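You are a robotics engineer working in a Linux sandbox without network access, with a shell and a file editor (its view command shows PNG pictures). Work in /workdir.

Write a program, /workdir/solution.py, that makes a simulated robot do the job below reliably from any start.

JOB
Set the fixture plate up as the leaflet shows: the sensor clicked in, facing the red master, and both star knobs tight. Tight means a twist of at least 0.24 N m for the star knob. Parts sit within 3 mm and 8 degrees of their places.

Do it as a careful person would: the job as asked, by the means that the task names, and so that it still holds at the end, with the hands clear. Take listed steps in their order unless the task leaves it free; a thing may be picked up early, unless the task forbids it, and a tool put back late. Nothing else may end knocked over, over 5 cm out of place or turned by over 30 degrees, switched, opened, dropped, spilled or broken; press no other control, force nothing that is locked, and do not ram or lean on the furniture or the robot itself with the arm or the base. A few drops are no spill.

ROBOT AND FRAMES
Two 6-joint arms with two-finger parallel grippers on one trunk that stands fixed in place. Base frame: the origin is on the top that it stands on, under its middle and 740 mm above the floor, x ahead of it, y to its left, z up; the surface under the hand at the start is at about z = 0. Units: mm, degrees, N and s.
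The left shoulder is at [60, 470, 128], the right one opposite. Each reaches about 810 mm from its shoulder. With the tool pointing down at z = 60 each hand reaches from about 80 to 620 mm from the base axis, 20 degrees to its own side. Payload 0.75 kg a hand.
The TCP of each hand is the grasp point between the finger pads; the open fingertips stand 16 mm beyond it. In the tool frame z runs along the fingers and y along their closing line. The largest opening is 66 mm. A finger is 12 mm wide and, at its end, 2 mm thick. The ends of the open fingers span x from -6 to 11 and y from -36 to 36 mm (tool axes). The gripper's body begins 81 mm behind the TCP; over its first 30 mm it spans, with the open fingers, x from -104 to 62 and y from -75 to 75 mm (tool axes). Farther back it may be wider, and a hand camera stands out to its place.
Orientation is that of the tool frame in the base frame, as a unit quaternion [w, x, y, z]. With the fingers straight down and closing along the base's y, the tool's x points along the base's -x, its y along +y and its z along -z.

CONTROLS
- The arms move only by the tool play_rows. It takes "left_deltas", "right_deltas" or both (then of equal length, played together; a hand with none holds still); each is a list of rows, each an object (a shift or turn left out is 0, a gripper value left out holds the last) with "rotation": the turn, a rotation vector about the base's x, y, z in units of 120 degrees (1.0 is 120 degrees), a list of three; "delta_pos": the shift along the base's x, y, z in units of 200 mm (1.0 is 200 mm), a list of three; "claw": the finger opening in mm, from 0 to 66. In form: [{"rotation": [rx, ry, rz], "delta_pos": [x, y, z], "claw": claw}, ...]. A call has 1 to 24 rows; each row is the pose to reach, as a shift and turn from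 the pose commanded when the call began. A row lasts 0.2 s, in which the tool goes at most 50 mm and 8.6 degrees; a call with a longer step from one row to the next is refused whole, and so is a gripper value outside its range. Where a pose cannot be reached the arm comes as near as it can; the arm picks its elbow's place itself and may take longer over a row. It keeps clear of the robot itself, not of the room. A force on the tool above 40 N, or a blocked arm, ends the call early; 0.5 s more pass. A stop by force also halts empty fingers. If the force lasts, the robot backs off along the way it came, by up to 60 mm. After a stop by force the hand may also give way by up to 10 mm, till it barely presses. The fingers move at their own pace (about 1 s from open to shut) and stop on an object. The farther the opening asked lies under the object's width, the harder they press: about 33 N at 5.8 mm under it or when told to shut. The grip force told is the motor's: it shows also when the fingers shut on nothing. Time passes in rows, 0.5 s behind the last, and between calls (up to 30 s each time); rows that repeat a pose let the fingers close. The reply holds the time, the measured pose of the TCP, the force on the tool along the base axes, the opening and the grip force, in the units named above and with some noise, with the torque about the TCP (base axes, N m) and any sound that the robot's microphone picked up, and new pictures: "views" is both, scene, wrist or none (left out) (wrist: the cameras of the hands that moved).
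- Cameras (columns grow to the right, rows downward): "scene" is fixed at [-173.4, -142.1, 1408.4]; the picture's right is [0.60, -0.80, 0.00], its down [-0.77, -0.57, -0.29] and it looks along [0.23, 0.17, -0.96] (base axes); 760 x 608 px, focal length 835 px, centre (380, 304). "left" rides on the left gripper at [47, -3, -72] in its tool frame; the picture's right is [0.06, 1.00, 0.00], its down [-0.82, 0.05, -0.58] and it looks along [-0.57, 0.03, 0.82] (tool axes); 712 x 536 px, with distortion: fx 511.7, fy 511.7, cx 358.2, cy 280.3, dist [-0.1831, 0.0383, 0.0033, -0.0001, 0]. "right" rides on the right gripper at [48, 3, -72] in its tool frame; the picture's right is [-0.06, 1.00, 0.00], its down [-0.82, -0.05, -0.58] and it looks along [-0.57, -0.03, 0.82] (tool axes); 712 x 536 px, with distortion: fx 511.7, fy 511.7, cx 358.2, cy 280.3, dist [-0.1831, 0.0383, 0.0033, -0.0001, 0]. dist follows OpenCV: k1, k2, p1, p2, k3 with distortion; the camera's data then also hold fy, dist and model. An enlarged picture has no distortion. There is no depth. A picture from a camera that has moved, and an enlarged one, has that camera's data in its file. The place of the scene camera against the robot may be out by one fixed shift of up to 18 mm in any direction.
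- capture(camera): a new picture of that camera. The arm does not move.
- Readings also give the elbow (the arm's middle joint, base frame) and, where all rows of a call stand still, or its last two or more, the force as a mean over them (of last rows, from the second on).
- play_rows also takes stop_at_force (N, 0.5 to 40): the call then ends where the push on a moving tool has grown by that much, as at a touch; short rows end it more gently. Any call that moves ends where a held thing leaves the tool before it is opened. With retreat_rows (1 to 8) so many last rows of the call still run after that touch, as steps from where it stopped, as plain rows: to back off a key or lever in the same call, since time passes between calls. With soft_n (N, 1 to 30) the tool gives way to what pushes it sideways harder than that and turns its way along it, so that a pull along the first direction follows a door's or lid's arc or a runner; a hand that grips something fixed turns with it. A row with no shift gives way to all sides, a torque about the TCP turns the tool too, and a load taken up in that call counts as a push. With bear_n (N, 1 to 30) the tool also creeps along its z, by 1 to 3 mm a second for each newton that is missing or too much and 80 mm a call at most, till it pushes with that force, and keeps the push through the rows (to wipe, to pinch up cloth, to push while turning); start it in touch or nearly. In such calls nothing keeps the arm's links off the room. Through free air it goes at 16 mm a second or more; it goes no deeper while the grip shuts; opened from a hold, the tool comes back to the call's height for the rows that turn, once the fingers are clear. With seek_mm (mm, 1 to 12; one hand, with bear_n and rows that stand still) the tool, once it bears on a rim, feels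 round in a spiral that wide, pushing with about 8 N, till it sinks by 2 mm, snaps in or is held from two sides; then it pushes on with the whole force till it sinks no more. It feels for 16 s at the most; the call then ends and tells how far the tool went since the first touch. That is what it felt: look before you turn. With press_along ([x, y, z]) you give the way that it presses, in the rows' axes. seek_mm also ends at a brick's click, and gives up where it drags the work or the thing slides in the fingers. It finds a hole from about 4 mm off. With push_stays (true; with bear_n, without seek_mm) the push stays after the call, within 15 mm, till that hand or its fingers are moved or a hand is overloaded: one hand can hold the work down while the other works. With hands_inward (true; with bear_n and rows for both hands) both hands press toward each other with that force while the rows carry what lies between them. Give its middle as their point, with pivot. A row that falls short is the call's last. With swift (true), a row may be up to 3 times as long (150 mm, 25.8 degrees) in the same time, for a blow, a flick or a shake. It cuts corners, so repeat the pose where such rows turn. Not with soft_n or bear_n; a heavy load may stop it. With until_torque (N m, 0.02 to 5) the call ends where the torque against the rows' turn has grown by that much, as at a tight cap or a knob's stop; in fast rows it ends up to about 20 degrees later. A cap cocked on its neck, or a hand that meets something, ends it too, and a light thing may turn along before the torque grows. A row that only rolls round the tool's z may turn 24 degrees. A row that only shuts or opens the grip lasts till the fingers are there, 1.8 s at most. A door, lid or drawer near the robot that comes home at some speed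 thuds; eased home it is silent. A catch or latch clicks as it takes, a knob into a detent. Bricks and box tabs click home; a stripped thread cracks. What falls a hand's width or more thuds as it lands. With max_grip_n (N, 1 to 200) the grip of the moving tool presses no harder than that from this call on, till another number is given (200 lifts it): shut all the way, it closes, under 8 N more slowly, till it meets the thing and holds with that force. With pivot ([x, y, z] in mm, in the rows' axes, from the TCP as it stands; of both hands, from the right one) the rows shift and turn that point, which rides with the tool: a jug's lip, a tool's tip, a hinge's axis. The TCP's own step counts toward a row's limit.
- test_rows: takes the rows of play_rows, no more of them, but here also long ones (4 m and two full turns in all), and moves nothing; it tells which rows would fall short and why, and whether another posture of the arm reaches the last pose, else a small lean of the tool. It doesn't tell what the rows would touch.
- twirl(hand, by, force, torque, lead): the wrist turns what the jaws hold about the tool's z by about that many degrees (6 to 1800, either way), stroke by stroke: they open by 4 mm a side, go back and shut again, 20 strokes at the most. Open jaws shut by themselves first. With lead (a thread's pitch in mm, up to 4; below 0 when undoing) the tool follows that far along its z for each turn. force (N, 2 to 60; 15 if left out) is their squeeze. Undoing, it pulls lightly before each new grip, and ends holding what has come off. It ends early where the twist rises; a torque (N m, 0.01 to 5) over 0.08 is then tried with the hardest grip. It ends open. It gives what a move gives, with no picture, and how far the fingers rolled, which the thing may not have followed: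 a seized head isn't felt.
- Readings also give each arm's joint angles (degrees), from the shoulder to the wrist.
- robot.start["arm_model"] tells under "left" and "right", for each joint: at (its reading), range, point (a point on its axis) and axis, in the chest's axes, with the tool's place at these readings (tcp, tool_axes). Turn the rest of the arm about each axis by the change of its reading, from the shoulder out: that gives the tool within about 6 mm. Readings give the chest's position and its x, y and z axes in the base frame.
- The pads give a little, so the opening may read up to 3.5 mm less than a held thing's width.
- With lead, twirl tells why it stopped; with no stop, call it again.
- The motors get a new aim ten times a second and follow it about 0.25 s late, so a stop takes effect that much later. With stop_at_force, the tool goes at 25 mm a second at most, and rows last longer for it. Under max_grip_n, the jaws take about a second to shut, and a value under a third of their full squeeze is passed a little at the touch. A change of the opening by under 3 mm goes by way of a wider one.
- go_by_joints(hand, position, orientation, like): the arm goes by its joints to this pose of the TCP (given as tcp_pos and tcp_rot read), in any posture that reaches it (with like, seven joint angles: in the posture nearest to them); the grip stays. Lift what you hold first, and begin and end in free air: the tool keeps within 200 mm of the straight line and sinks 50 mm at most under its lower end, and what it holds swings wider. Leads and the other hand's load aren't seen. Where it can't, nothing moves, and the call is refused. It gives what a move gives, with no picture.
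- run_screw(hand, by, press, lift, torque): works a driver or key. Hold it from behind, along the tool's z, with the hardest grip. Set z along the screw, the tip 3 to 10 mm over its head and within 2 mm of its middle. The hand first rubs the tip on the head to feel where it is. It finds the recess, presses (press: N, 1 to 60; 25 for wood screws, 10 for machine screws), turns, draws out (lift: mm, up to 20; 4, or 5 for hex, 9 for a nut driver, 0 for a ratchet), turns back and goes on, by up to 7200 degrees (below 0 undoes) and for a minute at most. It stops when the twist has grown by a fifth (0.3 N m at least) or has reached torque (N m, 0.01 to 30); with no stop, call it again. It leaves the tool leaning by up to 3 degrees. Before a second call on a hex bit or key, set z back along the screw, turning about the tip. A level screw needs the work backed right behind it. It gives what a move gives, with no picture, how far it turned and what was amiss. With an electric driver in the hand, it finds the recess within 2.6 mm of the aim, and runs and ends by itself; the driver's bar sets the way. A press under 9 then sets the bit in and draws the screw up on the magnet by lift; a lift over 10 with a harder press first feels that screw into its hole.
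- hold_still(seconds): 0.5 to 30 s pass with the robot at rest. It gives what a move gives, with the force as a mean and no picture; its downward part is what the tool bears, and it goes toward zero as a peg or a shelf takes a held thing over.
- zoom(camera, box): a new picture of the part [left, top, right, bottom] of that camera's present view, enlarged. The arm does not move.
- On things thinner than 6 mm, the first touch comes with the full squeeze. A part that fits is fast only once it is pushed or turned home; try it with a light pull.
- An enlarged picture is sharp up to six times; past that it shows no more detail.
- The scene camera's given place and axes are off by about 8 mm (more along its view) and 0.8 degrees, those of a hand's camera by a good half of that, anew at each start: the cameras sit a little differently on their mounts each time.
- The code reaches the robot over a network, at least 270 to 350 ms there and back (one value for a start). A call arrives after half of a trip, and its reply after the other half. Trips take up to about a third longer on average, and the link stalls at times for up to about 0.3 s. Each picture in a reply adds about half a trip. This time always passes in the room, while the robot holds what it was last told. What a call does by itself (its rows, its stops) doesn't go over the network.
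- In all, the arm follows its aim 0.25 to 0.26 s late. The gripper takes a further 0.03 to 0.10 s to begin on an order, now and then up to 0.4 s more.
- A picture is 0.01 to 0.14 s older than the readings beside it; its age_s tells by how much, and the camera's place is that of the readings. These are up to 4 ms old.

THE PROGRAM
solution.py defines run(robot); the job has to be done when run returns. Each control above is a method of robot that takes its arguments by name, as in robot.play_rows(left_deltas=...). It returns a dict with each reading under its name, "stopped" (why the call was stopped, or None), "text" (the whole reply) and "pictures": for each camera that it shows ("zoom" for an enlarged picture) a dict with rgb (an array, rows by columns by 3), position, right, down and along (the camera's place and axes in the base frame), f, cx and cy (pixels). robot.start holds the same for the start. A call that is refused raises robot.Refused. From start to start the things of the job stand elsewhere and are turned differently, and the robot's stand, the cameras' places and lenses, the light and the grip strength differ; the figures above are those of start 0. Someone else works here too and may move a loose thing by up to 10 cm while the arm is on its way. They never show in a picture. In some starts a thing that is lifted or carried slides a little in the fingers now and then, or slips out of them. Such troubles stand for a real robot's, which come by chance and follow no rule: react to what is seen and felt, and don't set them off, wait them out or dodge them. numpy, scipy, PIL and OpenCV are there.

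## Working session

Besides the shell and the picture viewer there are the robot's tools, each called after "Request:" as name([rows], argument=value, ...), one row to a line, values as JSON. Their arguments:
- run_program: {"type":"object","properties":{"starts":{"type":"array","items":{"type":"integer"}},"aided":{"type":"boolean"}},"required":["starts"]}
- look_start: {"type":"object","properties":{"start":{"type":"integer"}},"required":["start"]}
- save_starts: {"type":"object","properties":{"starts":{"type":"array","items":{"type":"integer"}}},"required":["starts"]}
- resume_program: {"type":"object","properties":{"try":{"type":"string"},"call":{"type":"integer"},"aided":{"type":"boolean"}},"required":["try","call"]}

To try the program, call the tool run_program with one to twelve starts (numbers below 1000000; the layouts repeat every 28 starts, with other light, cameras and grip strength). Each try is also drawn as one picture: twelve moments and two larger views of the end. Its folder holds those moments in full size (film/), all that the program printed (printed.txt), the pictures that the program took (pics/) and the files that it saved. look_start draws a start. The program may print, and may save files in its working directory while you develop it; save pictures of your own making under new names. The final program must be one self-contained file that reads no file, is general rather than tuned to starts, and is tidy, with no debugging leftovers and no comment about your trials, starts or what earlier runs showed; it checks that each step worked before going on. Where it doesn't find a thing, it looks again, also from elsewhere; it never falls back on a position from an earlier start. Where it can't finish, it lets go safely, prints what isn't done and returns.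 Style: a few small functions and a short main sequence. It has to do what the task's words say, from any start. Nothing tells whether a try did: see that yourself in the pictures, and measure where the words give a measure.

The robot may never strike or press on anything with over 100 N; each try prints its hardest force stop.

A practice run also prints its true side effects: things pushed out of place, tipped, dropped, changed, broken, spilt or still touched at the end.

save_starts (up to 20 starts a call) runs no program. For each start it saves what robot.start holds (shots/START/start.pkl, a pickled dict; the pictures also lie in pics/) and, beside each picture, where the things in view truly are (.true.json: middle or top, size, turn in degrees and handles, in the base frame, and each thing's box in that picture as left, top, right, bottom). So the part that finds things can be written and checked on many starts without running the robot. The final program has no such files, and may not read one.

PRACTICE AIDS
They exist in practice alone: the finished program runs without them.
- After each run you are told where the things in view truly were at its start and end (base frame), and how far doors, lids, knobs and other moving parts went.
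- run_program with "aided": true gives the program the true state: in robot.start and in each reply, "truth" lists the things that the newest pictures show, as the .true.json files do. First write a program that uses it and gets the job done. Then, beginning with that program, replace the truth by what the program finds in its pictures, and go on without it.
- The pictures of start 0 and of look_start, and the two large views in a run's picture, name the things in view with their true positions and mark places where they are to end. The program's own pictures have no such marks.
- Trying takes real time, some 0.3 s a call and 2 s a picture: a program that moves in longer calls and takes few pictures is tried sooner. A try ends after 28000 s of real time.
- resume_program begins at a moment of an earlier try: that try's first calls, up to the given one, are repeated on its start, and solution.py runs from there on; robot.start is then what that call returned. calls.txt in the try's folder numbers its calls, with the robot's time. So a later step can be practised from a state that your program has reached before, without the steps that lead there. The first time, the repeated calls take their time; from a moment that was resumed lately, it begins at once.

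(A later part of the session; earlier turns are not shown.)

```bash
cd /workdir; cat src/g_room.py src/h_calibrate.py src/i_survey.py src/j_colours.py
```

```text
# ---------------------------------------------------------------- getting about

class Room:
    """What stands on the table, and the ways that the arms can take between those things."""

    def __init__(self, robot):
        self.arms = [Arm(robot, hand) for hand in HANDS]
        self.robot_parts = [(TRUNK, np.eye(4))] + [(ARM_FOOT, shift(*arm.shoulder[:2])) for arm in self.arms]
        self.fixed = [(UNSEEN, np.eye(4))]
        self.plate = None
        self.parts = [Part(kind) for step in STEPS for kind, _ in step] + [Part(RACK)]
        self.working = None
        self.random = np.random.default_rng(0)

    def obstacles(self, without=()):
        return self.robot_parts + self.fixed + [(part.kind.shape, part.pose) for part in self.parts
                                                if part not in without and part.pose is not None]

    def near(self, where, without=()):
        """What stands round a pose, and may hide a part of what is there."""
        return [(shape, at) for shape, at in self.obstacles(without)
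                if norm(apply(at, shape.middle) - where[:3, 3]) < shape.radius + 100]

    def missing(self):
        carried = [arm.load.part for arm in self.arms if arm.load]
        return [part for part in self.parts if part.pose is None and part not in carried]

    def space(self, shape, poses, without=(), cap=25.0):
        """The room, up to cap, that a shape has at each of these poses; the table does not count."""
        return np.min([gap(shape, poses, *other, cap) for other in self.obstacles(without)], 0)

    def hand_space(self, tools, opening, without=(), cap=20.0):
        """The room for the hand at each of these poses. Its body needs more than its fingers."""
        body = np.minimum(self.space(GRIPPER_BODY, tools, without, cap + 5),
                          apply(tools, GRIPPER_BODY.corners)[..., 2].min(1))
        return np.minimum(body - 5, self.space(fingers(round(opening)), tools, without, cap))

    def is_free(self, arm, path, opening):
        """Whether a path keeps well clear of everything; at its ends it may be as close as they are."""
        room = np.minimum(self.hand_space(path, opening), path[:, 2, 3] - 20)
        if arm.load:
            shape, poses = arm.load.part.kind.shape, path @ arm.load.in_hand
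            room = np.min([room, self.space(shape, poses), apply(poses, shape.corners)[..., 2].min(1)], 0)
        gone = np.cumsum(np.r_[0, norm(np.diff(path[:, :3, 3], axis=0))])
        needed = np.minimum(room[0] + 0.15 * gone, room[-1] + 0.15 * (gone[-1] - gone)) - 3
        return (room > np.minimum(needed, 16)).all()

    def paths(self, arm, goal):
        """Ways to the goal by the joints: the direct one, then ever higher and wider ones."""
        start, end = arm.joints, arm.joints_for(goal)
        yield arm.joint_path([start, end])
        for attempt in range(200):
            stops = [arm.joints_for(raised(tool, (25, 50, 90, 140)[attempt % 4])) for tool in (arm.tool, goal)]
            stops.insert(1, np.mean(stops, 0))
            stray = self.random.normal(size=(3, 6)) * [0.1, 0.3, 0.3, 0.1, 0.3, 0.1] * min(attempt // 4 * 8, 80)
            stops = np.clip(stops + stray * [[0.4], [1], [0.4]], JOINT_LOW, JOINT_HIGH)
            yield arm.joint_path([start, *stops, end])

    def travel(self, arm, goal, claw=None):
        """Takes the hand through free air to the goal; the other arm makes way first."""
        if self.working not in (None, arm):
            self.park(self.working)
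        for path in self.paths(arm, goal):
            if self.is_free(arm, path, max(arm.width, claw or 0)):
                self.working = arm
                return arm.follow(path[1:], claw)
        raise Trouble(f"the {arm.hand} arm has no free way to {goal[:3, 3].round()}")

    def park(self, arm):
        side = np.sign(arm.shoulder[1])
        self.working = arm
        self.travel(arm, shift(arm.shoulder[0] + 290, arm.shoulder[1] + 30 * side, 230) @ TOOL_DOWN)
        self.working = None

    def viewpoints(self, arm, targets, distances, count=600, steepest=40):
        """Random free poses from which the arm's camera sees one of the targets above its fingers."""
        draw = self.random.uniform
        axes = (turn("z", draw(-180, 180, count)) @ turn("y", 47 - draw(0, steepest, count))
                @ turn("x", draw(-20, 20, count)) @ TOOL_DOWN)
        back = arm.mount[:3, 3] + np.outer(draw(*distances, count), unit(arm.mount[:3, :3] @ [0, -0.22, 1]))
        tools = shift(*self.random.choice(targets, count).T) @ axes @ shift(*-back.T)
        tools = tools[joint_room(arm.joints_for(tools)) > 4]
        return tools[self.hand_space(tools, OPEN) > 15] if len(tools) else tools

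    def look_from(self, arm, tool):
        self.travel(arm, tool, OPEN)
        arm.open_view = arm.look()
        return arm.open_view


def travel_order(arm, tools):
    """The poses in an order that keeps the joints' way short."""
    joints, here, left = arm.joints_for(np.array(tools)), arm.joints, list(range(len(tools)))
    while left:
        nearest = min(left, key=lambda i: np.abs(joints[i] - here).max())
        left.remove(nearest)
        here = joints[nearest]
        yield tools[nearest]


# ---------------------------------------------------------------- calibration on the plate

LANDMARKS = np.vstack([BUSHINGS, oblong(-64, 78, -120, 120), [(0, 72, STUD_HEIGHT), (0, -72, STUD_HEIGHT)]])


def dark_spots(view):
    """The middles of dark, round spots on a light ground."""
    grey = cv2.cvtColor(view.rgb, cv2.COLOR_RGB2GRAY)
    ground = cv2.morphologyEx(grey, cv2.MORPH_CLOSE, np.ones((55, 55)))
    mask = ((grey < 0.5 * ground) & (ground > 60)).astype(np.uint8)
    spots = []
    for contour in cv2.findContours(mask, cv2.RETR_LIST, cv2.CHAIN_APPROX_NONE)[0]:
        if 20 < len(contour) < 220:
            middle, (short, long), _ = cv2.fitEllipse(contour)
            size = long * norm(view.at_height(middle, PLATE_TOP) - view.pose[:3, 3]) / view.f
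            if (9 < size < 17 and short > 0.5 * long
                    and abs(cv2.contourArea(contour) / (np.pi * short * long / 4) - 1) < 0.08):
                spots.append(middle)
    return np.array(spots).reshape(-1, 2)


def match_bushings(view, spots):
    """The best way to lay the pattern of bushings on the spots, as pairs of plate points and pixels."""
    seen, pattern = view.at_height(spots, PLATE_TOP) @ [1, 1j, 0], BUSHINGS @ [1, 1j, 0]
    best = (4.0, None)
    for (i, j), (k, m) in itertools.product(itertools.permutations(range(len(seen)), 2),
                                            itertools.combinations(range(len(pattern)), 2)):
        scale = (pattern[k] - pattern[m]) / (seen[i] - seen[j] + 1e-9)
        if abs(abs(scale) - 1) < 0.2:
            misses = np.abs((pattern[k] + scale * (seen - seen[i]))[:, None] - pattern)
            hit = misses.min(0) < 7
            merit = (1 - misses.min(0)[hit] / 14).sum()
            if merit > best[0]:
                best = (merit, (BUSHINGS[hit], spots[misses.argmin(0)[hit]], -np.angle(scale, deg=True)))
    return best[1]


def find_plate(view):
    """The plate's pose as this view has it, or None."""
    match = match_bushings(view, dark_spots(view))
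    if not match:
        return None
    points, pixels, angle = match
    start = shift(*view.at_height(pixels, PLATE_TOP).mean(0)) @ turn("z", angle) @ shift(*-points.mean(0))
    change = least_squares(lambda x: np.r_[(view.project(apply(moved(start, x[:3], x[3:]), points)) - pixels).ravel(),
                                           x / 10], np.zeros(6), loss="soft_l1").x
    start = moved(start, change[:3], change[3:])
    fit = max((fit_edges(PLATE, start @ turn("z", half), [view], [3, 3, 5, 2, 2, 1], (4, 3, 2, 1.5, 1.5))
               for half in (0, 180)), key=lambda fit: fit.score)
    return fit.pose if fit.score > 0.4 else None


class Calibration:
    """Finds the arms' errors and the plate's pose from pictures of the plate."""

    def __init__(self, room):
        self.room, self.sightings, self.guess = room, [], None

    def add(self, view):
        plate = find_plate(view)
        if plate is None:
            return False
        points = apply(plate, LANDMARKS)
        local = apply(inverse(view.pose), points)
        self.sightings.append((view.arm, view.joints, local[:, :2] / local[:, 2:], view.shows(view.project(points))))
        if self.guess is None:
            self.guess = np.r_[plate[:2, 3], heading(plate), NO_ERRORS, NO_ERRORS]
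        self.solve()
        return True

    def misses(self, x):
        plate, errors = shift(x[0], x[1], PLATE_TOP) @ turn("z", x[2]), np.split(x[3:], 2)
        out = [error / ERROR_SPREAD for error in errors]
        for arm, error in zip(self.room.arms, errors):
            own = [sighting[1:] for sighting in self.sightings if sighting[0] is arm]
            if own:
                joints, seen, shown = map(np.array, zip(*own))
                local = apply(inverse(arm.camera(joints, error)) @ plate, LANDMARKS)
                out.append(1000 * (local[..., :2] / local[..., 2:] - seen)[shown].ravel())
        return np.concatenate(out)

    def solve(self):
        result = least_squares(self.misses, self.guess, loss="soft_l1", f_scale=1.5, max_nfev=40)
        self.guess = x = result.x
        self.room.plate = shift(x[0], x[1], PLATE_TOP) @ turn("z", x[2])
        for arm, error in zip(self.room.arms, np.split(x[3:], 2)):
            arm.errors = error

    def count(self, arm):
        return sum(sighting[0] is arm for sighting in self.sightings)


def spread_out(arm, tools, count):
    """So many of the poses, with joint angles as unlike as can be."""
    joints = arm.joints_for(tools) / [15, 20, 30, 20, 20, 80]
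    chosen = [norm(joints - joints.mean(0)).argmax()]
    while len(chosen) < count:
        chosen.append(norm(joints[:, None] - joints[chosen]).min(1).argmax())
    return tools[chosen]


def calibrate(room):
    """Looks for the plate, and then at it from all sides with each hand. Gives the pictures taken."""
    calibration, views = Calibration(room), []

    def sight(arm, tool):
        views.append(room.look_from(arm, tool))
        calibration.add(views[-1])

    for arm in room.arms:
        room.park(arm)
    for arm in room.arms:
        for across in (0, 130, -130, 60, -60, 260, -260):
            if not calibration.count(arm):
                target = room.plate[:3, 3] if room.plate is not None else [300, across, PLATE_TOP]
                tools = room.viewpoints(arm, [target], (300, 380))
                if len(tools):
                    sight(arm, next(travel_order(arm, tools)))
        for _ in range(3):
            if 0 < calibration.count(arm) < 10:
                tools = room.viewpoints(arm, apply(room.plate, BUSHINGS / 4), (200, 320), 2500, 50)
                for tool in travel_order(arm, spread_out(arm, tools, 12 - calibration.count(arm))):
                    sight(arm, tool)
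        if calibration.count(arm) < 8:
            raise Trouble(f"the {arm.hand} camera did not see the plate often enough")
    return [place_view(view) for view in views]


# ---------------------------------------------------------------- looking over the table

def table_cells(room):
    """Points all over the part of the table that the arms can reach."""
    cells = np.mgrid[-40:620:30, -630:631:30, 10:11].reshape(3, -1).T.astype(float)
    keep = np.min([norm(cells - arm.shoulder) for arm in room.arms], 0) < 640
    for shape, at in room.robot_parts:
        keep &= np.min([solid.distance(apply(inverse(at), cells)) for solid in shape.solids], 0) > 0
    return cells[keep]


def coverage(room, view, cameras, cells):
    """Which cells each of these camera poses would show well, judging by a view from the same camera."""
    local = apply(inverse(cameras), cells)
    pixels = view.centre + view.f * local[..., :2] / np.maximum(local[..., 2:], 1)
    way = cameras[:, None, :3, 3] - cells
    good = (norm(way) < 480) & (unit(way)[..., 2] > 0.68)
    for margin in ((30, 0), (-30, 0), (0, 30), (0, -30)):
        good &= view.shows(pixels + margin)
    for row, camera in zip(good, cameras):
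        for shape, at in room.robot_parts:
            if row.any():
                row[row] = ~shape.hides(apply(inverse(at), cells[row]), apply(inverse(at), camera[:3, 3]))
    return good


def survey(room, views, cells, looks):
    """Takes more pictures until each cell shows in so many of the views."""
    shown = sum(coverage(room, view, view.pose[None], cells)[0] for view in views)
    wanted = np.maximum(np.full(len(cells), looks) - shown, 0)
    arms = sorted(room.arms, key=lambda arm: arm is not room.working)
    options = []
    for arm in arms:
        tools = room.viewpoints(arm, cells, (300, 420), 2000, 35)
        options += zip(itertools.repeat(arm), tools, coverage(room, arm.open_view, tools @ arm.mount, cells))
    chosen = []
    while options and len(chosen) < 30:
        arm, tool, shown = options.pop(int(np.argmax([option[2] @ wanted ** 2 for option in options])))
        if shown @ wanted ** 2 < 8:
            break
        chosen.append((arm, tool))
        wanted = np.maximum(wanted - shown, 0)
    return [room.look_from(arm, tool) for arm in arms
            for tool in travel_order(arm, [tool for owner, tool in chosen if owner is arm] or np.zeros((0, 4, 4)))]


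# ---------------------------------------------------------------- colours

COLOURS = ("unknown", "wood", "brass", "orange", "red", "green", "blue", "dark", "light")


def chroma(rgb):
    """Red and blue against green, as logarithms."""
    logs = np.log(rgb + np.float32(8))
    return logs[..., ::2] - logs[..., 1:2]


def wood_chroma(views, cells):
    """The table's colour as these views have it."""
    samples = []
    for view in views:
        pixels = view.project(cells)
        samples.append(chroma(pick(view.rgb, pixels[view.shows(pixels)])))
    return np.median(np.vstack(samples), 0)


def colour_map(view):
    """For each pixel, its colour as an index into COLOURS."""
    rgb = cv2.GaussianBlur(view.rgb, (3, 3), 0.7)
    red, blue = np.moveaxis(chroma(rgb) - view.arm.wood, -1, 0)
    wood = (np.hypot(red, blue) < 0.08) & (view.blind == 0)
    level = np.median(rgb[..., 1][wood]) if wood.mean() > 0.02 else 130
    grey = blue - red > 0.23
    tests = {"unknown": view.blind > 0,
             "green": (red < -0.45) & (blue < 0.3),
             "blue": blue > 0.5,
             "red": (red > 0.17) & (blue > 0.03),
             "orange": (red > 0.24) & (red > -0.5 * blue),
             "brass": (blue < -0.15) | (blue < 0.03) & (red + blue < -0.17),
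             "dark": grey & (rgb[..., 1] < 0.7 * level) | (rgb[..., 1] < 0.25 * level),
             "light": grey}
    return np.select(list(tests.values()), [COLOURS.index(name) for name in tests], 1).astype(np.uint8)
```

```bash
cd /workdir; cat src/k_search.py src/m_plan.py
```

```text
# ---------------------------------------------------------------- finding things

def grid(low, high, z, step):
    """A level grid of points; rows go along y and columns along x."""
    x, y = np.meshgrid(np.arange(low[0], high[0] + step / 2, step), np.arange(low[1], high[1] + step / 2, step))
    return np.stack([x, y, np.full_like(x, z)], -1)


def cast(shape, where, eye, z, step):
    """The shadow that the shape casts from eye onto the level z: a mask, and the grid index of its corner."""
    shadows = []
    for solid in shape.solids:
        rays = apply(where, solid.corners) - eye
        shadows.append((eye[:2] + rays[:, :2] * (z - eye[2]) / rays[:, 2:]) / step)
    low = np.floor(np.vstack(shadows).min(0)).astype(int)
    mask = np.zeros((np.ceil(np.vstack(shadows).max(0)).astype(int) - low + 1)[::-1], np.float32)
    for shadow in shadows:
        cv2.fillConvexPoly(mask, cv2.convexHull(((shadow - low) * 8).round().astype(np.int32)), 1, shift=3)
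    return mask, low


class Search:
    """Looks for things in some views. What is known already is left out of them."""

    def __init__(self, views, known):
        self.views, self.known = views, []
        self.maps = [view.colours.copy() for view in views]
        for shape, at in known:
            self.leave_out(shape, at)

    def leave_out(self, shape, at):
        self.known.append((shape, at))
        for view, colours in zip(self.views, self.maps):
            colours[cv2.dilate(view.outline(shape, at), np.ones((7, 7))) > 0] = 0

    def see_through_plate(self, plate):
        """Counts the plate's top as background, like the table, and leaves out its base."""
        for view, colours in zip(self.views, self.maps):
            top = view.outline(PLATE_FACE, plate) > 0
            colours[top & (colours == COLOURS.index("light"))] = COLOURS.index("wood")
            colours[~top & (view.outline(PLATE, plate) > 0) & (colours >= COLOURS.index("blue"))] = 0

    def colours_at(self, points):
        return np.array([pick(colours, view.project(points)) for view, colours in zip(self.views, self.maps)])

    def spots(self, kind, low, high, floor):
        """Places where most views have the kind's main colour; those that stand out most come first."""
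        colour, shares = COLOURS.index(kind.colours.split()[0]), []
        heights = floor + np.array([8, 20, 44] if kind is POST else [8, 20])
        for z in heights:
            points = grid(low, high, z, 3.0)
            seen = self.colours_at(points)
            shares.append((seen == colour).sum(0) / ((seen > 0).sum(0) + 0.3))
        share = np.max(shares, 0)
        share = cv2.GaussianBlur(share, (0, 0), 1.2) - 0.7 * cv2.GaussianBlur(share, (0, 0), kind.shape.radius / 2)
        while share.max() > 0.22:
            at = np.unravel_index(share.argmax(), share.shape)
            spot = np.r_[points[at][:2], heights[np.array(shares)[:, at[0], at[1]].argmax()]]
            share[norm(points - points[at]) < 16] = 0
            if (self.colours_at(spot + ring(3, sides=6)) == colour).any():
                yield spot

    def best_views(self, spot, count=5):
        """The indices of the nearest views that show the spot and what lies round it."""
        shown = (self.colours_at(spot + ring(12, sides=8)) > 0).mean(1)
        order = np.argsort([norm(view.pose[:3, 3] - spot) / (0.2 + share) for view, share in zip(self.views, shown)])
        return [i for i in order if shown[i] > 0.3][:count]

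    def guesses(self, kind, spot, chosen, floor):
        """Poses round the spot in which the kind's outline covers the most of its colours, the best first."""
        step = 1.5 if kind.shape.radius < 50 else 3.0
        reach, half = int(0.8 * kind.shape.radius / step), int((2 * kind.shape.radius + 90) / step)
        corner = np.round(spot[:2] / step).astype(int) - half
        points = grid(corner * step, (corner + 2 * half) * step, floor + 12, step)
        main, *others = kind.colours.split()
        worth = np.float32([1 if name == main else 0.3 if name in others else -1 for name in COLOURS])
        worth[:2] = 0, -0.15 if kind is POST else -1
        maps = [worth[pick(self.maps[i], self.views[i].project(points))] for i in chosen]
        out = []
        for rest in kind.rests:
            for yaw in np.arange(0, 360 / (kind.turns if abs(rest[2, 2]) > 0.99 else 1), 7.5 if step > 2 else 15):
                where, total = shift(*(corner + half) * step, floor) @ turn("z", yaw) @ rest, 0
                for i, image in zip(chosen, maps):
                    mask, low = cast(kind.shape, where, self.views[i].pose[:3, 3], floor + 12, step)
                    x, y = np.maximum(low - corner - reach, 0)
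                    total += cv2.matchTemplate(image[y:y + mask.shape[0] + 2 * reach, x:x + mask.shape[1] + 2 * reach],
                                               mask, cv2.TM_CCORR)
                _, merit, _, at = cv2.minMaxLoc(total)
                out.append((merit * step ** 2 / len(maps), shift(*(np.array(at) - reach) * step) @ where))
        return sorted(out, key=lambda guess: -guess[0])

    def find(self, kind, spot, floor):
        """The kind's best fit round the spot, or None."""
        chosen = self.best_views(spot)
        guesses = self.guesses(kind, spot, chosen[:3], floor) if chosen else []
        views, starts = [self.views[i] for i in chosen], []
        near = [(shape, at) for shape, at in self.known if norm(apply(at, shape.middle) - spot) < shape.radius + 120]
        for merit, where in guesses:
            if merit > max(30, 0.7 * guesses[0][0]) and all(mismatch(kind, where, other)[1] > 35 for other in starts):
                starts.append(where)

        def best_fit(poses, spread):
            return max((fit_edges(kind.shape, where, views, spread, (8, 6, 4, 3, 2, 1.5), blockers=near, slack=0.5)
                        for where in poses), key=lambda fit: likeness(kind, fit, views))

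        if not starts:
            return None
        resting = best_fit(starts[:6], [3, 3, 1.5, 1, 1, 10])
        resting = best_fit([resting.pose, *look_alikes(kind, resting.pose)], [3, 3, 0.5, 0.5, 0.5, 10])
        if not 0.17 < resting.score < 0.7:
            return resting
        leaning = best_fit([moved(resting.pose, 3 * UP, spin) for spin in (0 * X, *ring(14, sides=4))],
                           [4, 4, 4, 12, 12, 10])
        leaning = best_fit([leaning.pose, *look_alikes(kind, leaning.pose)], [4, 4, 4, 12, 12, 10])
        return leaning if leaning.score > resting.score + 0.06 else resting


def look_alikes(kind, where):
    """Poses that a first fit may have been taken in by: the twin, and for a long thing, shifts along it."""
    slides = [shift(way * kind.shape.radius / 8) for way in (1, -1) if kind in (RACK, STRAP)]
    return [where @ change for change in slides + [kind.twin] if change is not None]


def likeness(kind, fit, views):
    """A fit's score, with a little more for standing upright and for the right colour at the kind's plain points."""
    votes = []
    for view in views if kind.plain else ():
        points = np.array(kind.plain, float)
        points = points[~kind.shape.hides(points, apply(inverse(fit.pose), view.pose[:3, 3]))]
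        colours = pick(view.colours, view.project(apply(fit.pose, points)))
        votes += [1 if colour == COLOURS.index(kind.colours.split()[0]) else -1 for colour in colours if colour]
    return fit.score + 0.04 * (lean(fit.pose) < 20) + 0.15 * sum(votes) / (len(votes) + 1)


def mismatch(kind, where, other):
    """How far two poses of a part are apart, in mm and degrees, allowing for its symmetry."""
    traces = np.trace((where @ kind.symmetries)[:, :3, :3] @ other[:3, :3].T, axis1=1, axis2=2)
    return (norm(apply(where, kind.shape.middle) - apply(other, kind.shape.middle)),
            np.degrees(np.arccos(np.clip((traces.max() - 1) / 2, -1, 1))))


def find_leaflet(search):
    """The stand's pose, from the line where it meets the wood."""
    points = grid((380, -620), (640, 620), 0, 2.0)
    seen = search.colours_at(points)
    solid = np.float32(np.clip(((seen > 1).sum(0) - 4 * (seen == 1).sum(0)) / ((seen > 0).sum(0) + 0.3), -1, 1))
    pattern, best = np.full((230, 40), -1, np.float32), (0, None)
    pattern[10:-10, 15:] = 1
    for yaw in np.arange(-20, 20.1, 1):
        spin = cv2.getRotationMatrix2D((65, 310), yaw, 1)
        match = cv2.matchTemplate(cv2.warpAffine(solid, spin, solid.shape[::-1]), pattern, cv2.TM_CCORR)
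        _, merit, _, at = cv2.minMaxLoc(match)
        if merit > best[0]:
            at = cv2.invertAffineTransform(spin) @ [at[0] + 14.5, at[1] + 114.5, 1]
            best = merit, shift(*(points[0, 0, :2] + 2 * at)) @ turn("z", yaw)
    return best[1] if best[0] > 0.4 * pattern.size else None


def find_parts(room, search, low, high, floor):
    """Looks between two corners for the parts whose place is not known."""
    for kind in KINDS_BY_CLARITY:
        spots = itertools.islice(search.spots(kind, low, high, floor), 25)
        for part in [part for part in room.missing() if part.kind is kind]:
            for fit in filter(None, (search.find(kind, spot, floor) for spot in spots)):
                middle = apply(fit.pose, kind.shape.middle)
                if fit.score > 0.45 and all(other.pose is None or norm(other.middle - middle) > 12
                                            for other in room.parts):
                    part.pose = kind.settled(fit.pose)
                    search.leave_out(kind.shape, part.pose)
                    break


def identify(room, views, cells):
    """Looks in the views for the missing parts: on the table, and then on the plate."""
    find_parts(room, Search(views, room.obstacles()), cells.min(0)[:2] - 15, cells.max(0)[:2] + 15, 0)
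    if room.missing():
        search = Search(views, [(shape, at) for shape, at in room.obstacles() if shape is not PLATE])
        search.see_through_plate(room.plate)
        corners = apply(room.plate, PLATE.corners)[:, :2]
        for floor in (PLATE_TOP, PLATE_TOP + 12, PLATE_TOP + 32):
            find_parts(room, search, corners.min(0), corners.max(0), floor)


def find_missing(room, near=None):
    """Looks for the missing parts from new viewpoints: round a place first, then all over the table."""
    table, views = table_cells(room), []
    for reach, looks in ((130, 2), (130, 4), (np.inf, 2), (np.inf, 4))[2 if near is None else 0:]:
        if room.missing():
            cells = table if reach == np.inf else table[norm(table[:, :2] - near[:2]) < reach]
            views += survey(room, views, cells, looks) if len(cells) else []
            if views:
                identify(room, views, cells)


def get_bearings(room):
    """Calibrates the arms on the plate, and finds the leaflet and all parts."""
    views, cells = calibrate(room), table_cells(room)
    views += survey(room, views, cells, 2)
    for arm in room.arms:
        arm.wood = wood_chroma([view for view in views if view.arm is arm], cells)
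    leaflet = find_leaflet(Search(views, room.robot_parts + [(PLATE, room.plate)]))
    room.fixed = [(PLATE, room.plate)] + ([] if leaflet is None else [(LEAFLET, leaflet)])
    identify(room, views, cells)
    if room.missing():
        identify(room, views + survey(room, views, cells, 4), cells)


# ---------------------------------------------------------------- planning moves

STAND_OFF = 55  # how far short of its grip the hand stops to look
SPARE = 9  # how much wider than a part the fingers open beside it
STOP_COST = 6  # for putting a part down to grip it anew


@dataclass
class Move:
    """An arm takes a part from start to end, with its tool at hold in the part's frame."""
    cost: float
    arm: Arm
    part: Part
    start: np.ndarray
    end: np.ndarray
    hold: np.ndarray
    width: float
    final: bool


@functools.lru_cache(maxsize=None)
def holds(kind):
    """The tool's possible poses in the part's frame, the part's width between the fingers, and a cost for each."""
    rows = []
    for (middle, closing, width, cost), side in itertools.product(kind.grips, (1, -1) if kind.turns % 2 else (1,)):
        across = side * np.array(closing)
        along = X if abs(across[2]) > 0.5 else -Z
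        frame = shift(*middle)
        frame[:3, :3] = np.array([np.cross(across, along), across, along]).T
        rows += [(frame @ turn("y", angle) @ shift(-PAD_MIDDLE, 0, -depth), width, cost + (depth / 9) ** 2)
                 for angle in np.arange(0, 360, 7.5) for depth in (2, 5, 8, 11, 13)]
    poses, widths, costs = map(np.array, zip(*rows))
    clear = gap(GRIPPER_BODY, poses, kind.shape, np.eye(4), 6) > 5
    for width in set(widths):
        own = widths == width
        clear[own] &= gap(fingers(width + 6), poses[own], kind.shape, np.eye(4), 1) > 0.8
    return poses[clear], widths[clear], costs[clear]


def posture_costs(arm, tools):
    """How awkward each of these poses is for the arm and its camera; infinite where it cannot work there."""
    room = np.min([joint_room(arm.rough_joints(poses)) + extra for poses, extra in (
        (tools, 0), (tools @ shift(z=-STAND_OFF), 2), (raised(tools, 40), 2))], 0)
    forearm = tools[:, :2, 3] - WRIST_TO_TCP * tools[:, :2, 2] - arm.shoulder[:2]
    share = np.clip(forearm @ -arm.shoulder[:2] / norm(forearm) ** 2, 0, 1)
    from_trunk = norm(arm.shoulder[:2] + share[:, None] * forearm)
    slant = 180 - lean(tools @ arm.mount)
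    costs = ((180 - lean(tools)) / 25) ** 2 + (np.maximum(slant - 35, 0) / 25) ** 2 + np.maximum(14 - room, 0) / 4
    return np.where((room > 3) & (from_trunk > 85), costs, np.inf)


def grip_costs(room, kind, wheres):
    """For each arm, pose of the part and hold: how hard it is to have the hand there, if nothing is in the way."""
    poses, _, hold_costs = holds(kind)
    up = np.einsum("wi,hij->whj", wheres[:, 2], poses)
    where, hold = np.nonzero((up[..., 2] < -0.6) & (np.abs(up[..., 1]) < 0.3))
    tools = wheres[where] @ poses[hold]
    tips = fingers(0).corners[fingers(0).corners[:, 2] > 0]
    over_table = (tools[:, 2, :3] @ tips.T).min(1) + tools[:, 2, 3] - 18 * np.abs(tools[:, 2, 1])
    common = np.where(over_table > 0.5, np.maximum(3 - over_table, 0), np.inf) + 30 * np.abs(tools[:, 2, 1])
    costs = np.full((len(room.arms), *up.shape[:2]), np.inf)
    costs[:, where, hold] = [common + hold_costs[hold] / 2 + posture_costs(arm, tools) for arm in room.arms]
    return costs


def crowding_costs(room, part, tools, widths):
    """What the things round these poses of the hand add to their costs."""
    space = np.zeros(len(tools))
    for width in set(widths):
        own = tools[widths == width]
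        space[widths == width] = np.minimum(room.hand_space(own, width + SPARE, [part], 4),
                                            room.hand_space(own @ shift(z=-STAND_OFF), width + SPARE, [part], 4))
    return np.where(space > 0.3, (4 - space) ** 2 / 3, np.inf)


def free_spots(room, part):
    """Clear places on the table where the part can be put down: two for both arms, and one near each."""
    cells = grid((70, -330), (470, 330), 0, 10).reshape(-1, 3)
    space = np.full(len(cells), 100.0)
    for shape, at in room.obstacles([part]):
        for solid, z in itertools.product(shape.solids, (3, 18, 40)):
            space = np.minimum(space, solid.distance(apply(inverse(at), cells + z * UP)))
    space -= part.kind.shape.radius
    reach = np.array([norm(cells[:, :2] - arm.shoulder[:2]) for arm in room.arms])
    spots = []
    for distance in (reach.max(0), reach.max(0), *np.abs(reach - 380) + 380):
        merit = np.where(space > 8, np.minimum(space, 35) - 0.25 * np.maximum(distance - 450, 0), -np.inf)
        if np.isfinite(merit.max()):
            spots.append(cells[merit.argmax()])
            space[norm(cells - spots[-1]) < 60] = 0
    return spots


def rests_at(kind, spots):
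    return [shift(*spot) @ turn("z", yaw) @ rest for spot in spots for rest in kind.rests
            for yaw in np.arange(0, 360 / (kind.turns if abs(rest[2, 2]) > 0.99 else 1), 22.5)]


def cheapest(costs, at_ends, between):
    """The cost of getting from each pose to an end, with two stops at most. costs is by arm, pose and hold."""
    to_go = at_ends
    for _ in range(2):
        onward = (costs + (costs + to_go[:, None]).min(1, keepdims=True)).min((0, 2))
        to_go = np.where(between, onward + STOP_COST, at_ends)
    return to_go[:, None]


def plan_move(room, parts, goals, stops=()):
    """The first move on the best way that brings one of these like parts to one of the goals, or None.

    The hand's room is checked only for those grips that lie on the best ways so far."""
    kind, (poses, widths, _) = parts[0].kind, holds(parts[0].kind)
    wheres = np.array([*(part.pose for part in parts), *goals, *stops])[:, None] @ kind.symmetries
    role = np.repeat(["start", "goal", "stop"], [len(parts), len(goals), len(stops)])
    table = grip_costs(room, kind, wheres.reshape(-1, 4, 4)).reshape(2, len(wheres), kind.turns, -1)
    if kind is KNOB:
        table[:, role == "goal"] += np.where(poses[:, 2, 2] < -0.999, 0, np.inf)
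    unchecked = np.ones(table.shape[1:], bool)
    while True:
        costs = table.min(2)
        so_far, to_go = (cheapest(costs, np.where(role == end, 0, np.inf), role == "stop") for end in ("start", "goal"))
        rest = np.minimum(so_far + (costs + to_go).min(1, keepdims=True), to_go + (costs + so_far).min(1, keepdims=True))
        through = np.where(unchecked, (table + rest[:, :, None]).min(0), np.inf)
        total = costs[:, :len(parts), None] + (costs + to_go)[:, None]
        if not np.isfinite(total.min()):
            return None
        if through.min() > total.min() + 1e-6:
            break
        best = np.argpartition(through.ravel(), 60)[:60]
        where, symmetry, hold = np.unravel_index(best[unchecked.ravel()[best]], unchecked.shape)
        owners = np.where(where < len(parts), where, -1)
        for owner in set(owners):
            w, s, h = (index[owners == owner] for index in (where, symmetry, hold))
            table[:, w, s, h] += crowding_costs(room, parts[owner] if owner >= 0 or len(parts) == 1 else None,
                                                wheres[w, s] @ poses[h], widths[h])
        unchecked[where, symmetry, hold] = False
    hand, start, end, hold = np.unravel_index(total.argmin(), total.shape)
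    return Move(total.min(), room.arms[hand], parts[start],
                *(wheres[i, table[hand, i, :, hold].argmin()] for i in (start, end)),
                poses[hold], widths[hold], role[end] == "goal")


def best_move(room, parts, goals):
    """The best move that brings one of the parts to one of the goals, or to a stop on the way; else None."""
    moves = [plan_move(room, parts, goals)]
    if not moves[0] or moves[0].cost > STOP_COST + 3:
        moves += [plan_move(room, [part], goals, rests_at(part.kind, free_spots(room, part))) for part in parts]
    return min(filter(None, moves), key=lambda move: move.cost, default=None)
```

```bash
cd /workdir; cat src/m_zclose.py src/n_handle.py src/o_main.py dev/trace.py dev/build.sh
```

```text
# ---------------------------------------------------------------- measuring from close by

CLOSE_UP = (20, 12, 8, 5, 3, 2, 2)  # pixels within which edges are sought, round by round
SURE = 0.43  # the score from which a fit is believed


def fit_close(shape, start, strays, view, spread, **options):
    """Fits a shape in a close view, and from the stray poses as well unless that is clearly right."""
    fits = [fit_edges(shape, start, [view], spread, CLOSE_UP, **options)]
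    if fits[0].score < 0.6:
        fits += [fit_edges(shape, stray, [view], spread, CLOSE_UP, **options) for stray in strays]
    return max(fits, key=lambda fit: fit.score + 0.04 * (fit is fits[0]))


def sight(room, move):
    """Measures the part that is to be taken. It has to lie about as the move was planned for."""
    part, kind, view = move.part, move.part.kind, move.arm.look()
    spread = [3, 3, 3, 6, 6, 6] if kind.settled(part.pose) is part.pose else [3, 3, 1, 1, 1, 4]
    near = room.near(part.pose, [part])
    fit = fit_close(kind.shape, part.pose, [moved(part.pose, by) for by in ring(6, sides=6)], view, spread,
                    blockers=near)
    for where in look_alikes(kind, fit.pose):
        other = fit_edges(kind.shape, where, [view], spread, CLOSE_UP, blockers=near)
        if likeness(kind, other, [view]) > likeness(kind, fit, [view]) + 0.03:
            fit = other
    if fit.score < SURE:
        part.pose = None
        raise Trouble(f"the {kind.name} is not seen where it was")
    part.pose = fit.pose
    if np.greater(mismatch(kind, fit.pose, move.start), (9, 10)).any():
        part.pose = kind.settled(fit.pose)
        raise Trouble(f"the {kind.name} lies otherwise than it seemed")


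def measure_load(arm, view):
    """Measures how the part sits between the fingers; it may have slid or swung there."""
    load, axes = arm.load, arm.tool[:3, :3]
    strays = [arm.tool @ shift(x, 0, z) @ turn("y", swing) @ load.in_hand
              for x, z, swing in itertools.product((-4, 0, 4), (0, 4, 8), (-15, 0, 15))]
    fit = fit_close(load.part.kind.shape, arm.tool @ load.in_hand, strays, view, [2, 0.4, 1.5, 0.7, 3, 0.7], axes=axes)
    if fit.score < SURE - 0.1:
        raise Trouble(f"the {load.part.kind.name} does not sit in the fingers as it was taken")
    load.in_hand = inverse(arm.tool) @ fit.pose


@functools.lru_cache(maxsize=2)
def assembly(seated):
    """The plate with these parts on it, as one shape."""
    solids = [Solid(apply(part.seat, solid.corners)) for part in seated for solid in part.kind.shape.solids]
    marks = [apply(part.seat, mark) for part in seated for mark in part.kind.shape.marks]
    return Shape(PLATE.solids + solids, PLATE.marks + marks, step=3)


def plate_in(room, view):
    """The plate's pose as this close view has it, which makes up for what is left of the arm's errors."""
    seated, arm = tuple(part for part in room.parts if part.seat is not None), view.arm
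    hiding = [(shape, at) for shape, at in room.near(room.plate, seated) if shape is not PLATE]
    if arm.load:
        hiding.append((arm.load.part.kind.shape, arm.tool @ arm.load.in_hand))
    fit = fit_close(assembly(seated), room.plate, [moved(room.plate, by) for by in ring(4, sides=4)], view,
                    [1.5, 1.5, 0.7, 0.2, 0.2, 0.3], blockers=hiding)
    return fit.pose if fit.score > 0.3 else room.plate


def is_in_place(kind, where, place):
    return np.less(mismatch(kind, where, place), (2.8, 6)).all()


def check_seated(room, move):
    """Looks whether the part that was let go sits in its seat."""
    part, kind, view = move.part, move.part.kind, move.arm.look()
    slip = plate_in(room, view) @ inverse(room.plate)
    place = slip @ move.end
    fit = fit_close(kind.shape, place, [raised(place, 5), raised(place, 10)], view, [1.5, 1.5, 3, 2, 2, 2],
                    blockers=room.near(move.end, [part]))
    if fit.score < SURE or not is_in_place(kind, fit.pose, place):
        part.pose = None
        raise Trouble(f"the {kind.name} is not seen in its seat")


def check_step(room):
    """Looks over the plate. A part that no longer shows in its seat counts as missing."""
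    views = survey(room, [], apply(room.plate, grid((-60, -110), (70, 110), 15, 20).reshape(-1, 3)), 2)
    for part in room.parts:
        if part.seat is not None and not part.fast and views:
            fit = fit_edges(part.kind.shape, part.pose, views, [1, 1, 1, 1, 1, 1], (4, 3, 2, 1.5),
                            blockers=room.near(part.pose, [part]), slack=1.0)
            if fit.samples > 80 and fit.score < 0.25:
                part.pose = part.seat = None
                assembly.cache_clear()
                raise Trouble(f"a {part.kind.name} is no longer seen in its seat")


# ---------------------------------------------------------------- handling parts

DOWN = [0, 0, -1]
KNOB_TWIST = 0.35  # N m
THREAD_PITCH = 1.25


def creep(arm, goal, tolerance=0.7):
    """Brings the tool to a goal nearby in ever shorter steps, as the joints stick and slip."""
    way = arm.tool[:3, 3] - goal[:3, 3]
    for left in (24, 12, 6, 3, 1.5, 0, 0, 0, 0):
        if left < 0.7 * norm(way):
            aim = moved(goal, unit(way) * left)
            if left < 3 and norm(difference(goal, arm.tool)[1]) < 1.2:
                aim[:3, :3] = arm.tool[:3, :3]
            arm.play(arm.line(aim, 12))
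            if not left and norm(difference(goal, arm.tool)[0]) < tolerance:
                return


def widest(room, part, tool, width):
    """How far the fingers open beside a part: well clear of it, if the things round it allow."""
    for opening in np.minimum(width + SPARE + np.array([12, 8, 4]), OPEN):
        if room.space(fingers(round(opening)), tool[None], [part], 4)[0] > 3.5:
            return opening
    return min(width + SPARE, OPEN)


def back_off(arm, tool):
    """Draws the open fingers back along themselves, starting from the given pose."""
    arm.play(tool @ shift(z=-np.array([0, 6, 15, 27, 40, STAND_OFF])))


def take(room, move):
    """Picks the part up."""
    arm, part = move.arm, move.part
    part.pose, tool = move.start, move.start @ move.hold
    opening = widest(room, part, tool, move.width)
    room.travel(arm, tool @ shift(z=-STAND_OFF), opening)
    sight(room, move)
    arm.play(arm.line(part.pose @ move.hold @ shift(z=-30)))
    sight(room, move)
    tool = part.pose @ move.hold
    creep(arm, tool)
    arm.stay(7, 0)
    if not -3.5 < arm.width - move.width < 2:
        width = arm.width
        arm.stay(3, opening)
        back_off(arm, tool)
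        raise Trouble(f"the fingers shut to {width} mm on the {part.kind.name}")
    off = apply(inverse(arm.tool), tool[:3, 3]) * [1, 0, 1]
    arm.load, part.pose = Load(part, shift(*off) @ inverse(move.hold), arm.width), None
    arm.play(arm.line(raised(arm.tool, 38), 12))


def line_up(room, move):
    """Brings the load over its end and measures both. Gives the tool's pose with the load at its end."""
    arm, load, height = move.arm, move.arm.load, move.part.kind.entry * move.final + 14
    arm.play(arm.line(raised(move.end, height) @ inverse(load.in_hand)))
    view = arm.look()
    measure_load(arm, view)
    slip = plate_in(room, view) @ inverse(room.plate) if move.final else np.eye(4)
    tool = move.end @ inverse(load.in_hand)
    if joint_room(arm.joints_for(tool)) < -1 or room.hand_space(tool[None], load.width)[0] < -2.5:
        raise Trouble(f"the {load.part.kind.name} has slid too far in the fingers")
    return slip @ tool


def let_go(room, arm):
    tool, load = arm.tool, arm.load
    load.part.pose, arm.load = load.part.kind.settled(tool @ load.in_hand), None
    arm.stay(3, widest(room, load.part, tool, load.width + 1))
    back_off(arm, tool)


def put_down(room, move):
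    creep(move.arm, line_up(room, move))
    let_go(room, move.arm)


def press_home(arm, goal):
    """Presses the load into its seat, feeling for the way in if it bears on a rim. Tells whether it got there."""
    part = arm.load.part
    for force, seek in ((12, {}), (12, {"seek_mm": 4}), (20, {"seek_mm": 2}), (26, {})):
        reply = arm.stay(4 if seek else 12, bear_n=force, press_along=DOWN, **seek)
        short = arm.tool[2, 3] - goal[2, 3]
        part.fast = part.kind is SENSOR and "snap" in reply["text"]
        if part.fast or (part.kind is not SENSOR and short < 3):
            return True
        if seek and short > part.kind.entry - 3:
            break
    return False


def insert(room, move):
    arm, part = move.arm, move.part
    for _ in range(3):
        goal = line_up(room, move)
        creep(arm, raised(goal, part.kind.entry + 1.5), 0.5)
        if press_home(arm, goal):
            let_go(room, arm)
            if not part.fast:
                check_seated(room, move)
            return
        arm.play(arm.line(raised(arm.tool, goal[2, 3] + part.kind.entry + 10 - arm.tool[2, 3]), 5))
    raise Trouble(f"the {part.kind.name} does not go in")


def screw_on(room, move):
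    arm, part = move.arm, move.part
    goal = line_up(room, move)
    creep(arm, raised(goal, KNOB.entry + 1.5), 0.5)
    arm.stay(6, bear_n=4, press_along=DOWN)
    arm.play(arm.tool @ turn("z", np.arange(15, 160 - arm.joints[5], 15)), bear_n=4, press_along=DOWN)
    arm.look()
    part.pose, arm.load = move.end, None
    for _ in range(5):
        reply = arm.call("twirl", hand=arm.hand, by=720, lead=THREAD_PITCH, torque=KNOB_TWIST)
        arm.look()
        if reply["stopped"]:
            break
    part.fast = True
    back_off(arm, arm.tool)


def carry_out(room, move):
    """Takes the part, and brings it to its seat or to its stop on the way."""
    arm, part = move.arm, move.part
    screwing = move.final and part.kind is KNOB
    if screwing:
        ends = move.end @ turn("z", np.arange(0, 360, 5))
        move.end = ends[np.abs(arm.joints_for(ends @ move.hold)[:, 5] + 145).argmin()]
    take(room, move)
    room.travel(arm, raised(move.end, part.kind.entry * move.final + 25) @ inverse(arm.load.in_hand))
    (screw_on if screwing else insert if move.final else put_down)(room, move)


def put_aside(room, arm):
    """Puts the load down on a free spot, in the rest that suits the way it is held."""
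    part, hold = arm.load.part, inverse(arm.load.in_hand)
    ends = (np.array(rests_at(part.kind, free_spots(room, part)))[:, None] @ part.kind.symmetries).reshape(-1, 4, 4)
    costs = posture_costs(arm, ends @ hold) + np.where(apply(ends @ hold, fingers(0).corners)[..., 2].min(1) > -1, 0, 99)
    for end in ends[costs.argsort()[:40]]:
        if room.hand_space((end @ hold)[None], arm.load.width + SPARE)[0] > 0:
            room.travel(arm, raised(end, 30) @ hold)
            creep(arm, raised(end, 3) @ hold)
            arm.stay(5, bear_n=2, press_along=DOWN)
            return let_go(room, arm)
    raise Trouble(f"there is no room to put the {part.kind.name} down")


# ---------------------------------------------------------------- the job

MOST_TROUBLES = 30


def open_seats(room, step):
    return [(kind, seat) for kind, seat in step if not any(part.seat is seat for part in room.parts)]


def loose_parts(room, kind):
    return [part for part in room.parts if part.kind is kind and part.seat is None and part.pose is not None]


def make_room(room, parts):
    """A move that takes a loose neighbour away from one of these parts, or None."""
    others = [other for other in room.parts
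              if other.seat is None and other.pose is not None and other.kind is not RACK and other not in parts]
    for distance, other in sorted(((min(norm(other.middle - part.middle) for part in parts), other)
                                   for other in others), key=lambda pair: pair[0]):
        if distance < 130:
            spots = [spot for spot in free_spots(room, other) if all(norm(spot - part.middle) > 130 for part in parts)]
            move = plan_move(room, [other], rests_at(other.kind, spots)) if spots else None
            if move:
                move.final = False
                return move
    return None


def fill_a_seat(room, seats):
    """Brings a part to one of these seats, or a stage nearer to it."""
    kind = seats[0][0]
    seats = [seat for other, seat in seats if other is kind]
    if not loose_parts(room, kind):
        find_missing(room)
    parts = loose_parts(room, kind)
    if not parts:
        raise Impossible(f"a {kind.name} was not found")
    for part, seat in itertools.product(parts, seats):
        if kind not in (SENSOR, KNOB) and is_in_place(kind, part.pose, room.plate @ seat):
            part.pose, part.seat = room.plate @ seat, seat
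            return
    move = best_move(room, parts, [room.plate @ seat for seat in seats]) or make_room(room, parts)
    if not move:
        raise Impossible(f"no arm can bring a {kind.name} to its seat")
    carry_out(room, move)
    if move.final:
        seat = min(seats, key=lambda seat: mismatch(kind, room.plate @ seat, move.end)[0])
        move.part.pose, move.part.seat = room.plate @ seat, seat


def recover(room):
    """Frees the hands after a trouble, and looks for what has gone missing."""
    for arm in room.arms:
        if arm.load:
            put_aside(room, arm)
    if room.working:
        tool = room.working.tool
        find_missing(room, tool[:3, 3] + STAND_OFF * tool[:3, 2])


def set_up(room):
    """Takes the leaflet's steps in their order, and checks each before the next."""
    troubles, checked, troubled = 0, 0, False
    while troubles < MOST_TROUBLES:
        done = next((i for i, step in enumerate(STEPS) if open_seats(room, step)), len(STEPS))
        try:
            if troubled:
                recover(room)
                troubled = False
            elif done > checked:
                check_step(room)
                checked = done
            elif done < len(STEPS):
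                checked = done
                fill_a_seat(room, open_seats(room, STEPS[done]))
            else:
                return
        except Trouble as trouble:
            print(f"Step {min(done + 1, len(STEPS))}: {trouble}.")
            troubles, troubled = troubles + 1, True
    raise Impossible("too much has gone wrong")


def clear_hands(room):
    for arm in sorted(room.arms, key=lambda arm: arm is not room.working):
        try:
            if arm.load:
                put_aside(room, arm)
            room.park(arm)
        except Trouble as trouble:
            print(f"Clearing the hands: {trouble}.")


def run(robot):
    room = Room(robot)
    try:
        get_bearings(room)
        set_up(room)
    except (Trouble, Impossible) as reason:
        print(f"Stopped: {reason}.")
    clear_hands(room)
    left = [kind.name for step in STEPS for kind, _ in open_seats(room, step)]
    print("Not done: " + ", ".join(left) + "." if left else "The fixture is set up.")

import pickle,time,re,traceback,sys
np.set_printoptions(precision=1,suppress=True,linewidth=200)
class T_: log=None;n=0;ctx=[];room=None;clock=0;calls=0;goal=None;views=[]
def _f(a):
    if isinstance(a,np.ndarray):return '['+' '.join(f'{x:.1f}' for x in a.ravel())+']'
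    if isinstance(a,float):return f'{a:.2f}'
    if isinstance(a,str) and '\n' in a:return ' | '.join(l for l in a.split('\n') if not re.match(r'(left_|right_|chest|clock|(left|right) joints allow)',l))
    return str(a)
def save_view(view,items=()):
    T_.n+=1;cv2.imwrite(f'v{T_.n:03d}.png',np.ascontiguousarray(view.rgb[...,::-1]))
    pickle.dump(dict(pose=view.pose,f=view.f,centre=view.centre,blind=cv2.imencode('.png',view.blind)[1],wood=view.arm.wood,tool=view.arm.tool,opening=view.opening,
        items=[(next((k.name for k in KINDS_BY_CLARITY if k.shape is sh),'plate'),T) for sh,T in items]),open(f'v{T_.n:03d}.pkl','wb'))
    return T_.n
def log(*a,view=None,items=()):
    if T_.log is None:T_.log=open('log.txt','w')
    s=' '.join(map(_f,a))
    if view is not None:s+=f' #{save_view(view,items)}'
    print(s,file=T_.log,flush=True)
def wrapf(name,before=None,after=None,owner=None):
    f=getattr(owner,name) if owner else globals()[name]
    def g(*a,**k):
        T_.ctx.append(name)
        try:
            if before:before(*a,**k)
            r=f(*a,**k)
            if after:after(r,*a,**k)
            return r
        finally:T_.ctx.pop()
    setattr(owner,name,g) if owner else globals().__setitem__(name,g)
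def state(room):
    seats=[s for st in STEPS for k,s in st]
    return dict(plate=room.plate,errors=[a.errors for a in room.arms],wood=[a.wood for a in room.arms],joints=[a.joints for a in room.arms],leaf=next((at for sh,at in room.fixed if sh is LEAFLET),None),
        parts=[(p.kind.name,p.pose,None if p.seat is None else next(i for i,s in enumerate(seats) if s is p.seat)) for p in room.parts])
def dump(room,views,name):
    pickle.dump(dict(state(room),start=dict(room.arms[0].robot.start),
      views=[dict(jpg=cv2.imencode('.png',v.rgb)[1],hand=v.arm.hand,joints=v.joints,opening=v.opening,f=v.f,centre=v.centre,border=cv2.imencode('.png',v.border)[1]) for v in views]),open(name,'wb'))
def _call(r,arm,control,**k):
    T_.clock=r.get('clock',0);T_.calls+=1;force=np.array(r[arm.hand+'_contact_force']);c=T_.ctx[-2] if len(T_.ctx)>1 else ''
    opts={a:b for a,b in k.items() if not a.endswith('deltas') and a not in('press_along','views','hand')}
    rel=difference(arm.tool,T_.goal) if T_.goal is not None else ()
    if opts or r['stopped'] or 'heard' in r['text']:log(' ',control,opts,*rel,'F',force,'w',arm.width,'q6',arm.joints[5],r['stopped'],r['text'])
wrapf('call',after=_call,owner=Arm)
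def _pr(r,arm,readings,*a,**k):
    if not k:
        by,spin=difference(arm.read,readings[-1])
        if norm(by)>14 or norm(spin)>6:log('  short',by,spin,arm.joints,r['text'])
wrapf('play_readings',after=_pr,owner=Arm)
def _fc(r,shape,start,strays,view,*a,**k):
    c=T_.ctx[-2];at=T_.goal if c=='plate_in' and T_.goal is not None else start@shift(*shape.middle)
    log(' ',c,r.score,r.samples,*difference(r.pose@inverse(start)@at,at),view=view,items=[(shape,r.pose)])
wrapf('fit_close',after=_fc)
def _fe(r,shape,start,views,*a,**k):
    c=T_.ctx[-2] if len(T_.ctx)>1 else ''
    if c=='sight':log('   alike',r.score)
    if c=='check_step':T_.chk.append(f'{r.score:.2f}/{r.samples}')
wrapf('fit_edges',after=_fe)
def _cs(*a):T_.chk=[]
wrapf('check_step',before=_cs,after=lambda r,*a:log('check',*T_.chk))
for n in('sight','measure_load','plate_in','check_seated'):wrapf(n)
def _co(room,m):
    T_.goal=None;log('==',round(T_.clock),m.part.kind.name,m.arm.hand,'final' if m.final else 'STOP',m.cost,m.start[:3,3],round(lean(m.start)),'>',m.end[:3,3],round(lean(m.end)),'tilt',round(180-lean(m.start@m.hold)),round(180-lean(m.end@m.hold)),'w',m.width)
wrapf('carry_out',before=_co)
def _lu(r,*a):T_.goal=r
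def _lu0(room,m):T_.goal=m.end@m.hold
wrapf('line_up',before=_lu0,after=_lu)
wrapf('creep',after=lambda r,arm,goal,*a:log('  creep',*difference(arm.tool,goal)))
wrapf('take',after=lambda r,room,m:log('  took',m.arm.width,m.arm.load.width))
wrapf('look',after=lambda v,arm:log('  look',view=v) if len(T_.ctx)>1 and T_.ctx[-2]=='screw_on' else 0,owner=Arm)
wrapf('screw_on');wrapf('put_aside',before=lambda *a:log('put_aside'))
T_.ni=0;T_.ns=0
def _id0(room,views,cells):
    T_.ni+=1;T_.miss=room.missing();T_.t=time.process_time();dump(room,views,'views.pkl' if T_.ni==1 else f'views{T_.ni}.pkl')
def _id(r,room,views,cells):
    log('identify',T_.ni,round(T_.clock),len(views),'views',round(time.process_time()-T_.t),'s',*[p.kind.name.split()[-1]+(' NONE' if p.pose is None else f'{_f(p.middle)}{lean(p.pose):.0f}') for p in T_.miss])
wrapf('identify',before=_id0,after=_id)
def _bm(room,*a):
    T_.ns+=1;pickle.dump(state(room),open(f's{T_.ns:02d}.pkl','wb'))
wrapf('best_move',before=_bm)
_print=print
def print(*a,**k):
    if 'file' not in k:log('!!',round(T_.clock),*a)
    _print(*a,**k)
_run=run
def run(robot):
    t=time.time()
    try:_run(robot)
    except Exception:log(traceback.format_exc().replace('\n','\r'));raise
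    finally:log('end',round(T_.clock),'s sim',T_.calls,'calls',round(time.time()-t),'s real',round(time.process_time()),'cpu')
#!/bin/bash
cd /workdir; cat src/*.py "$@" > solution.py; python3 -c "import solution"
```

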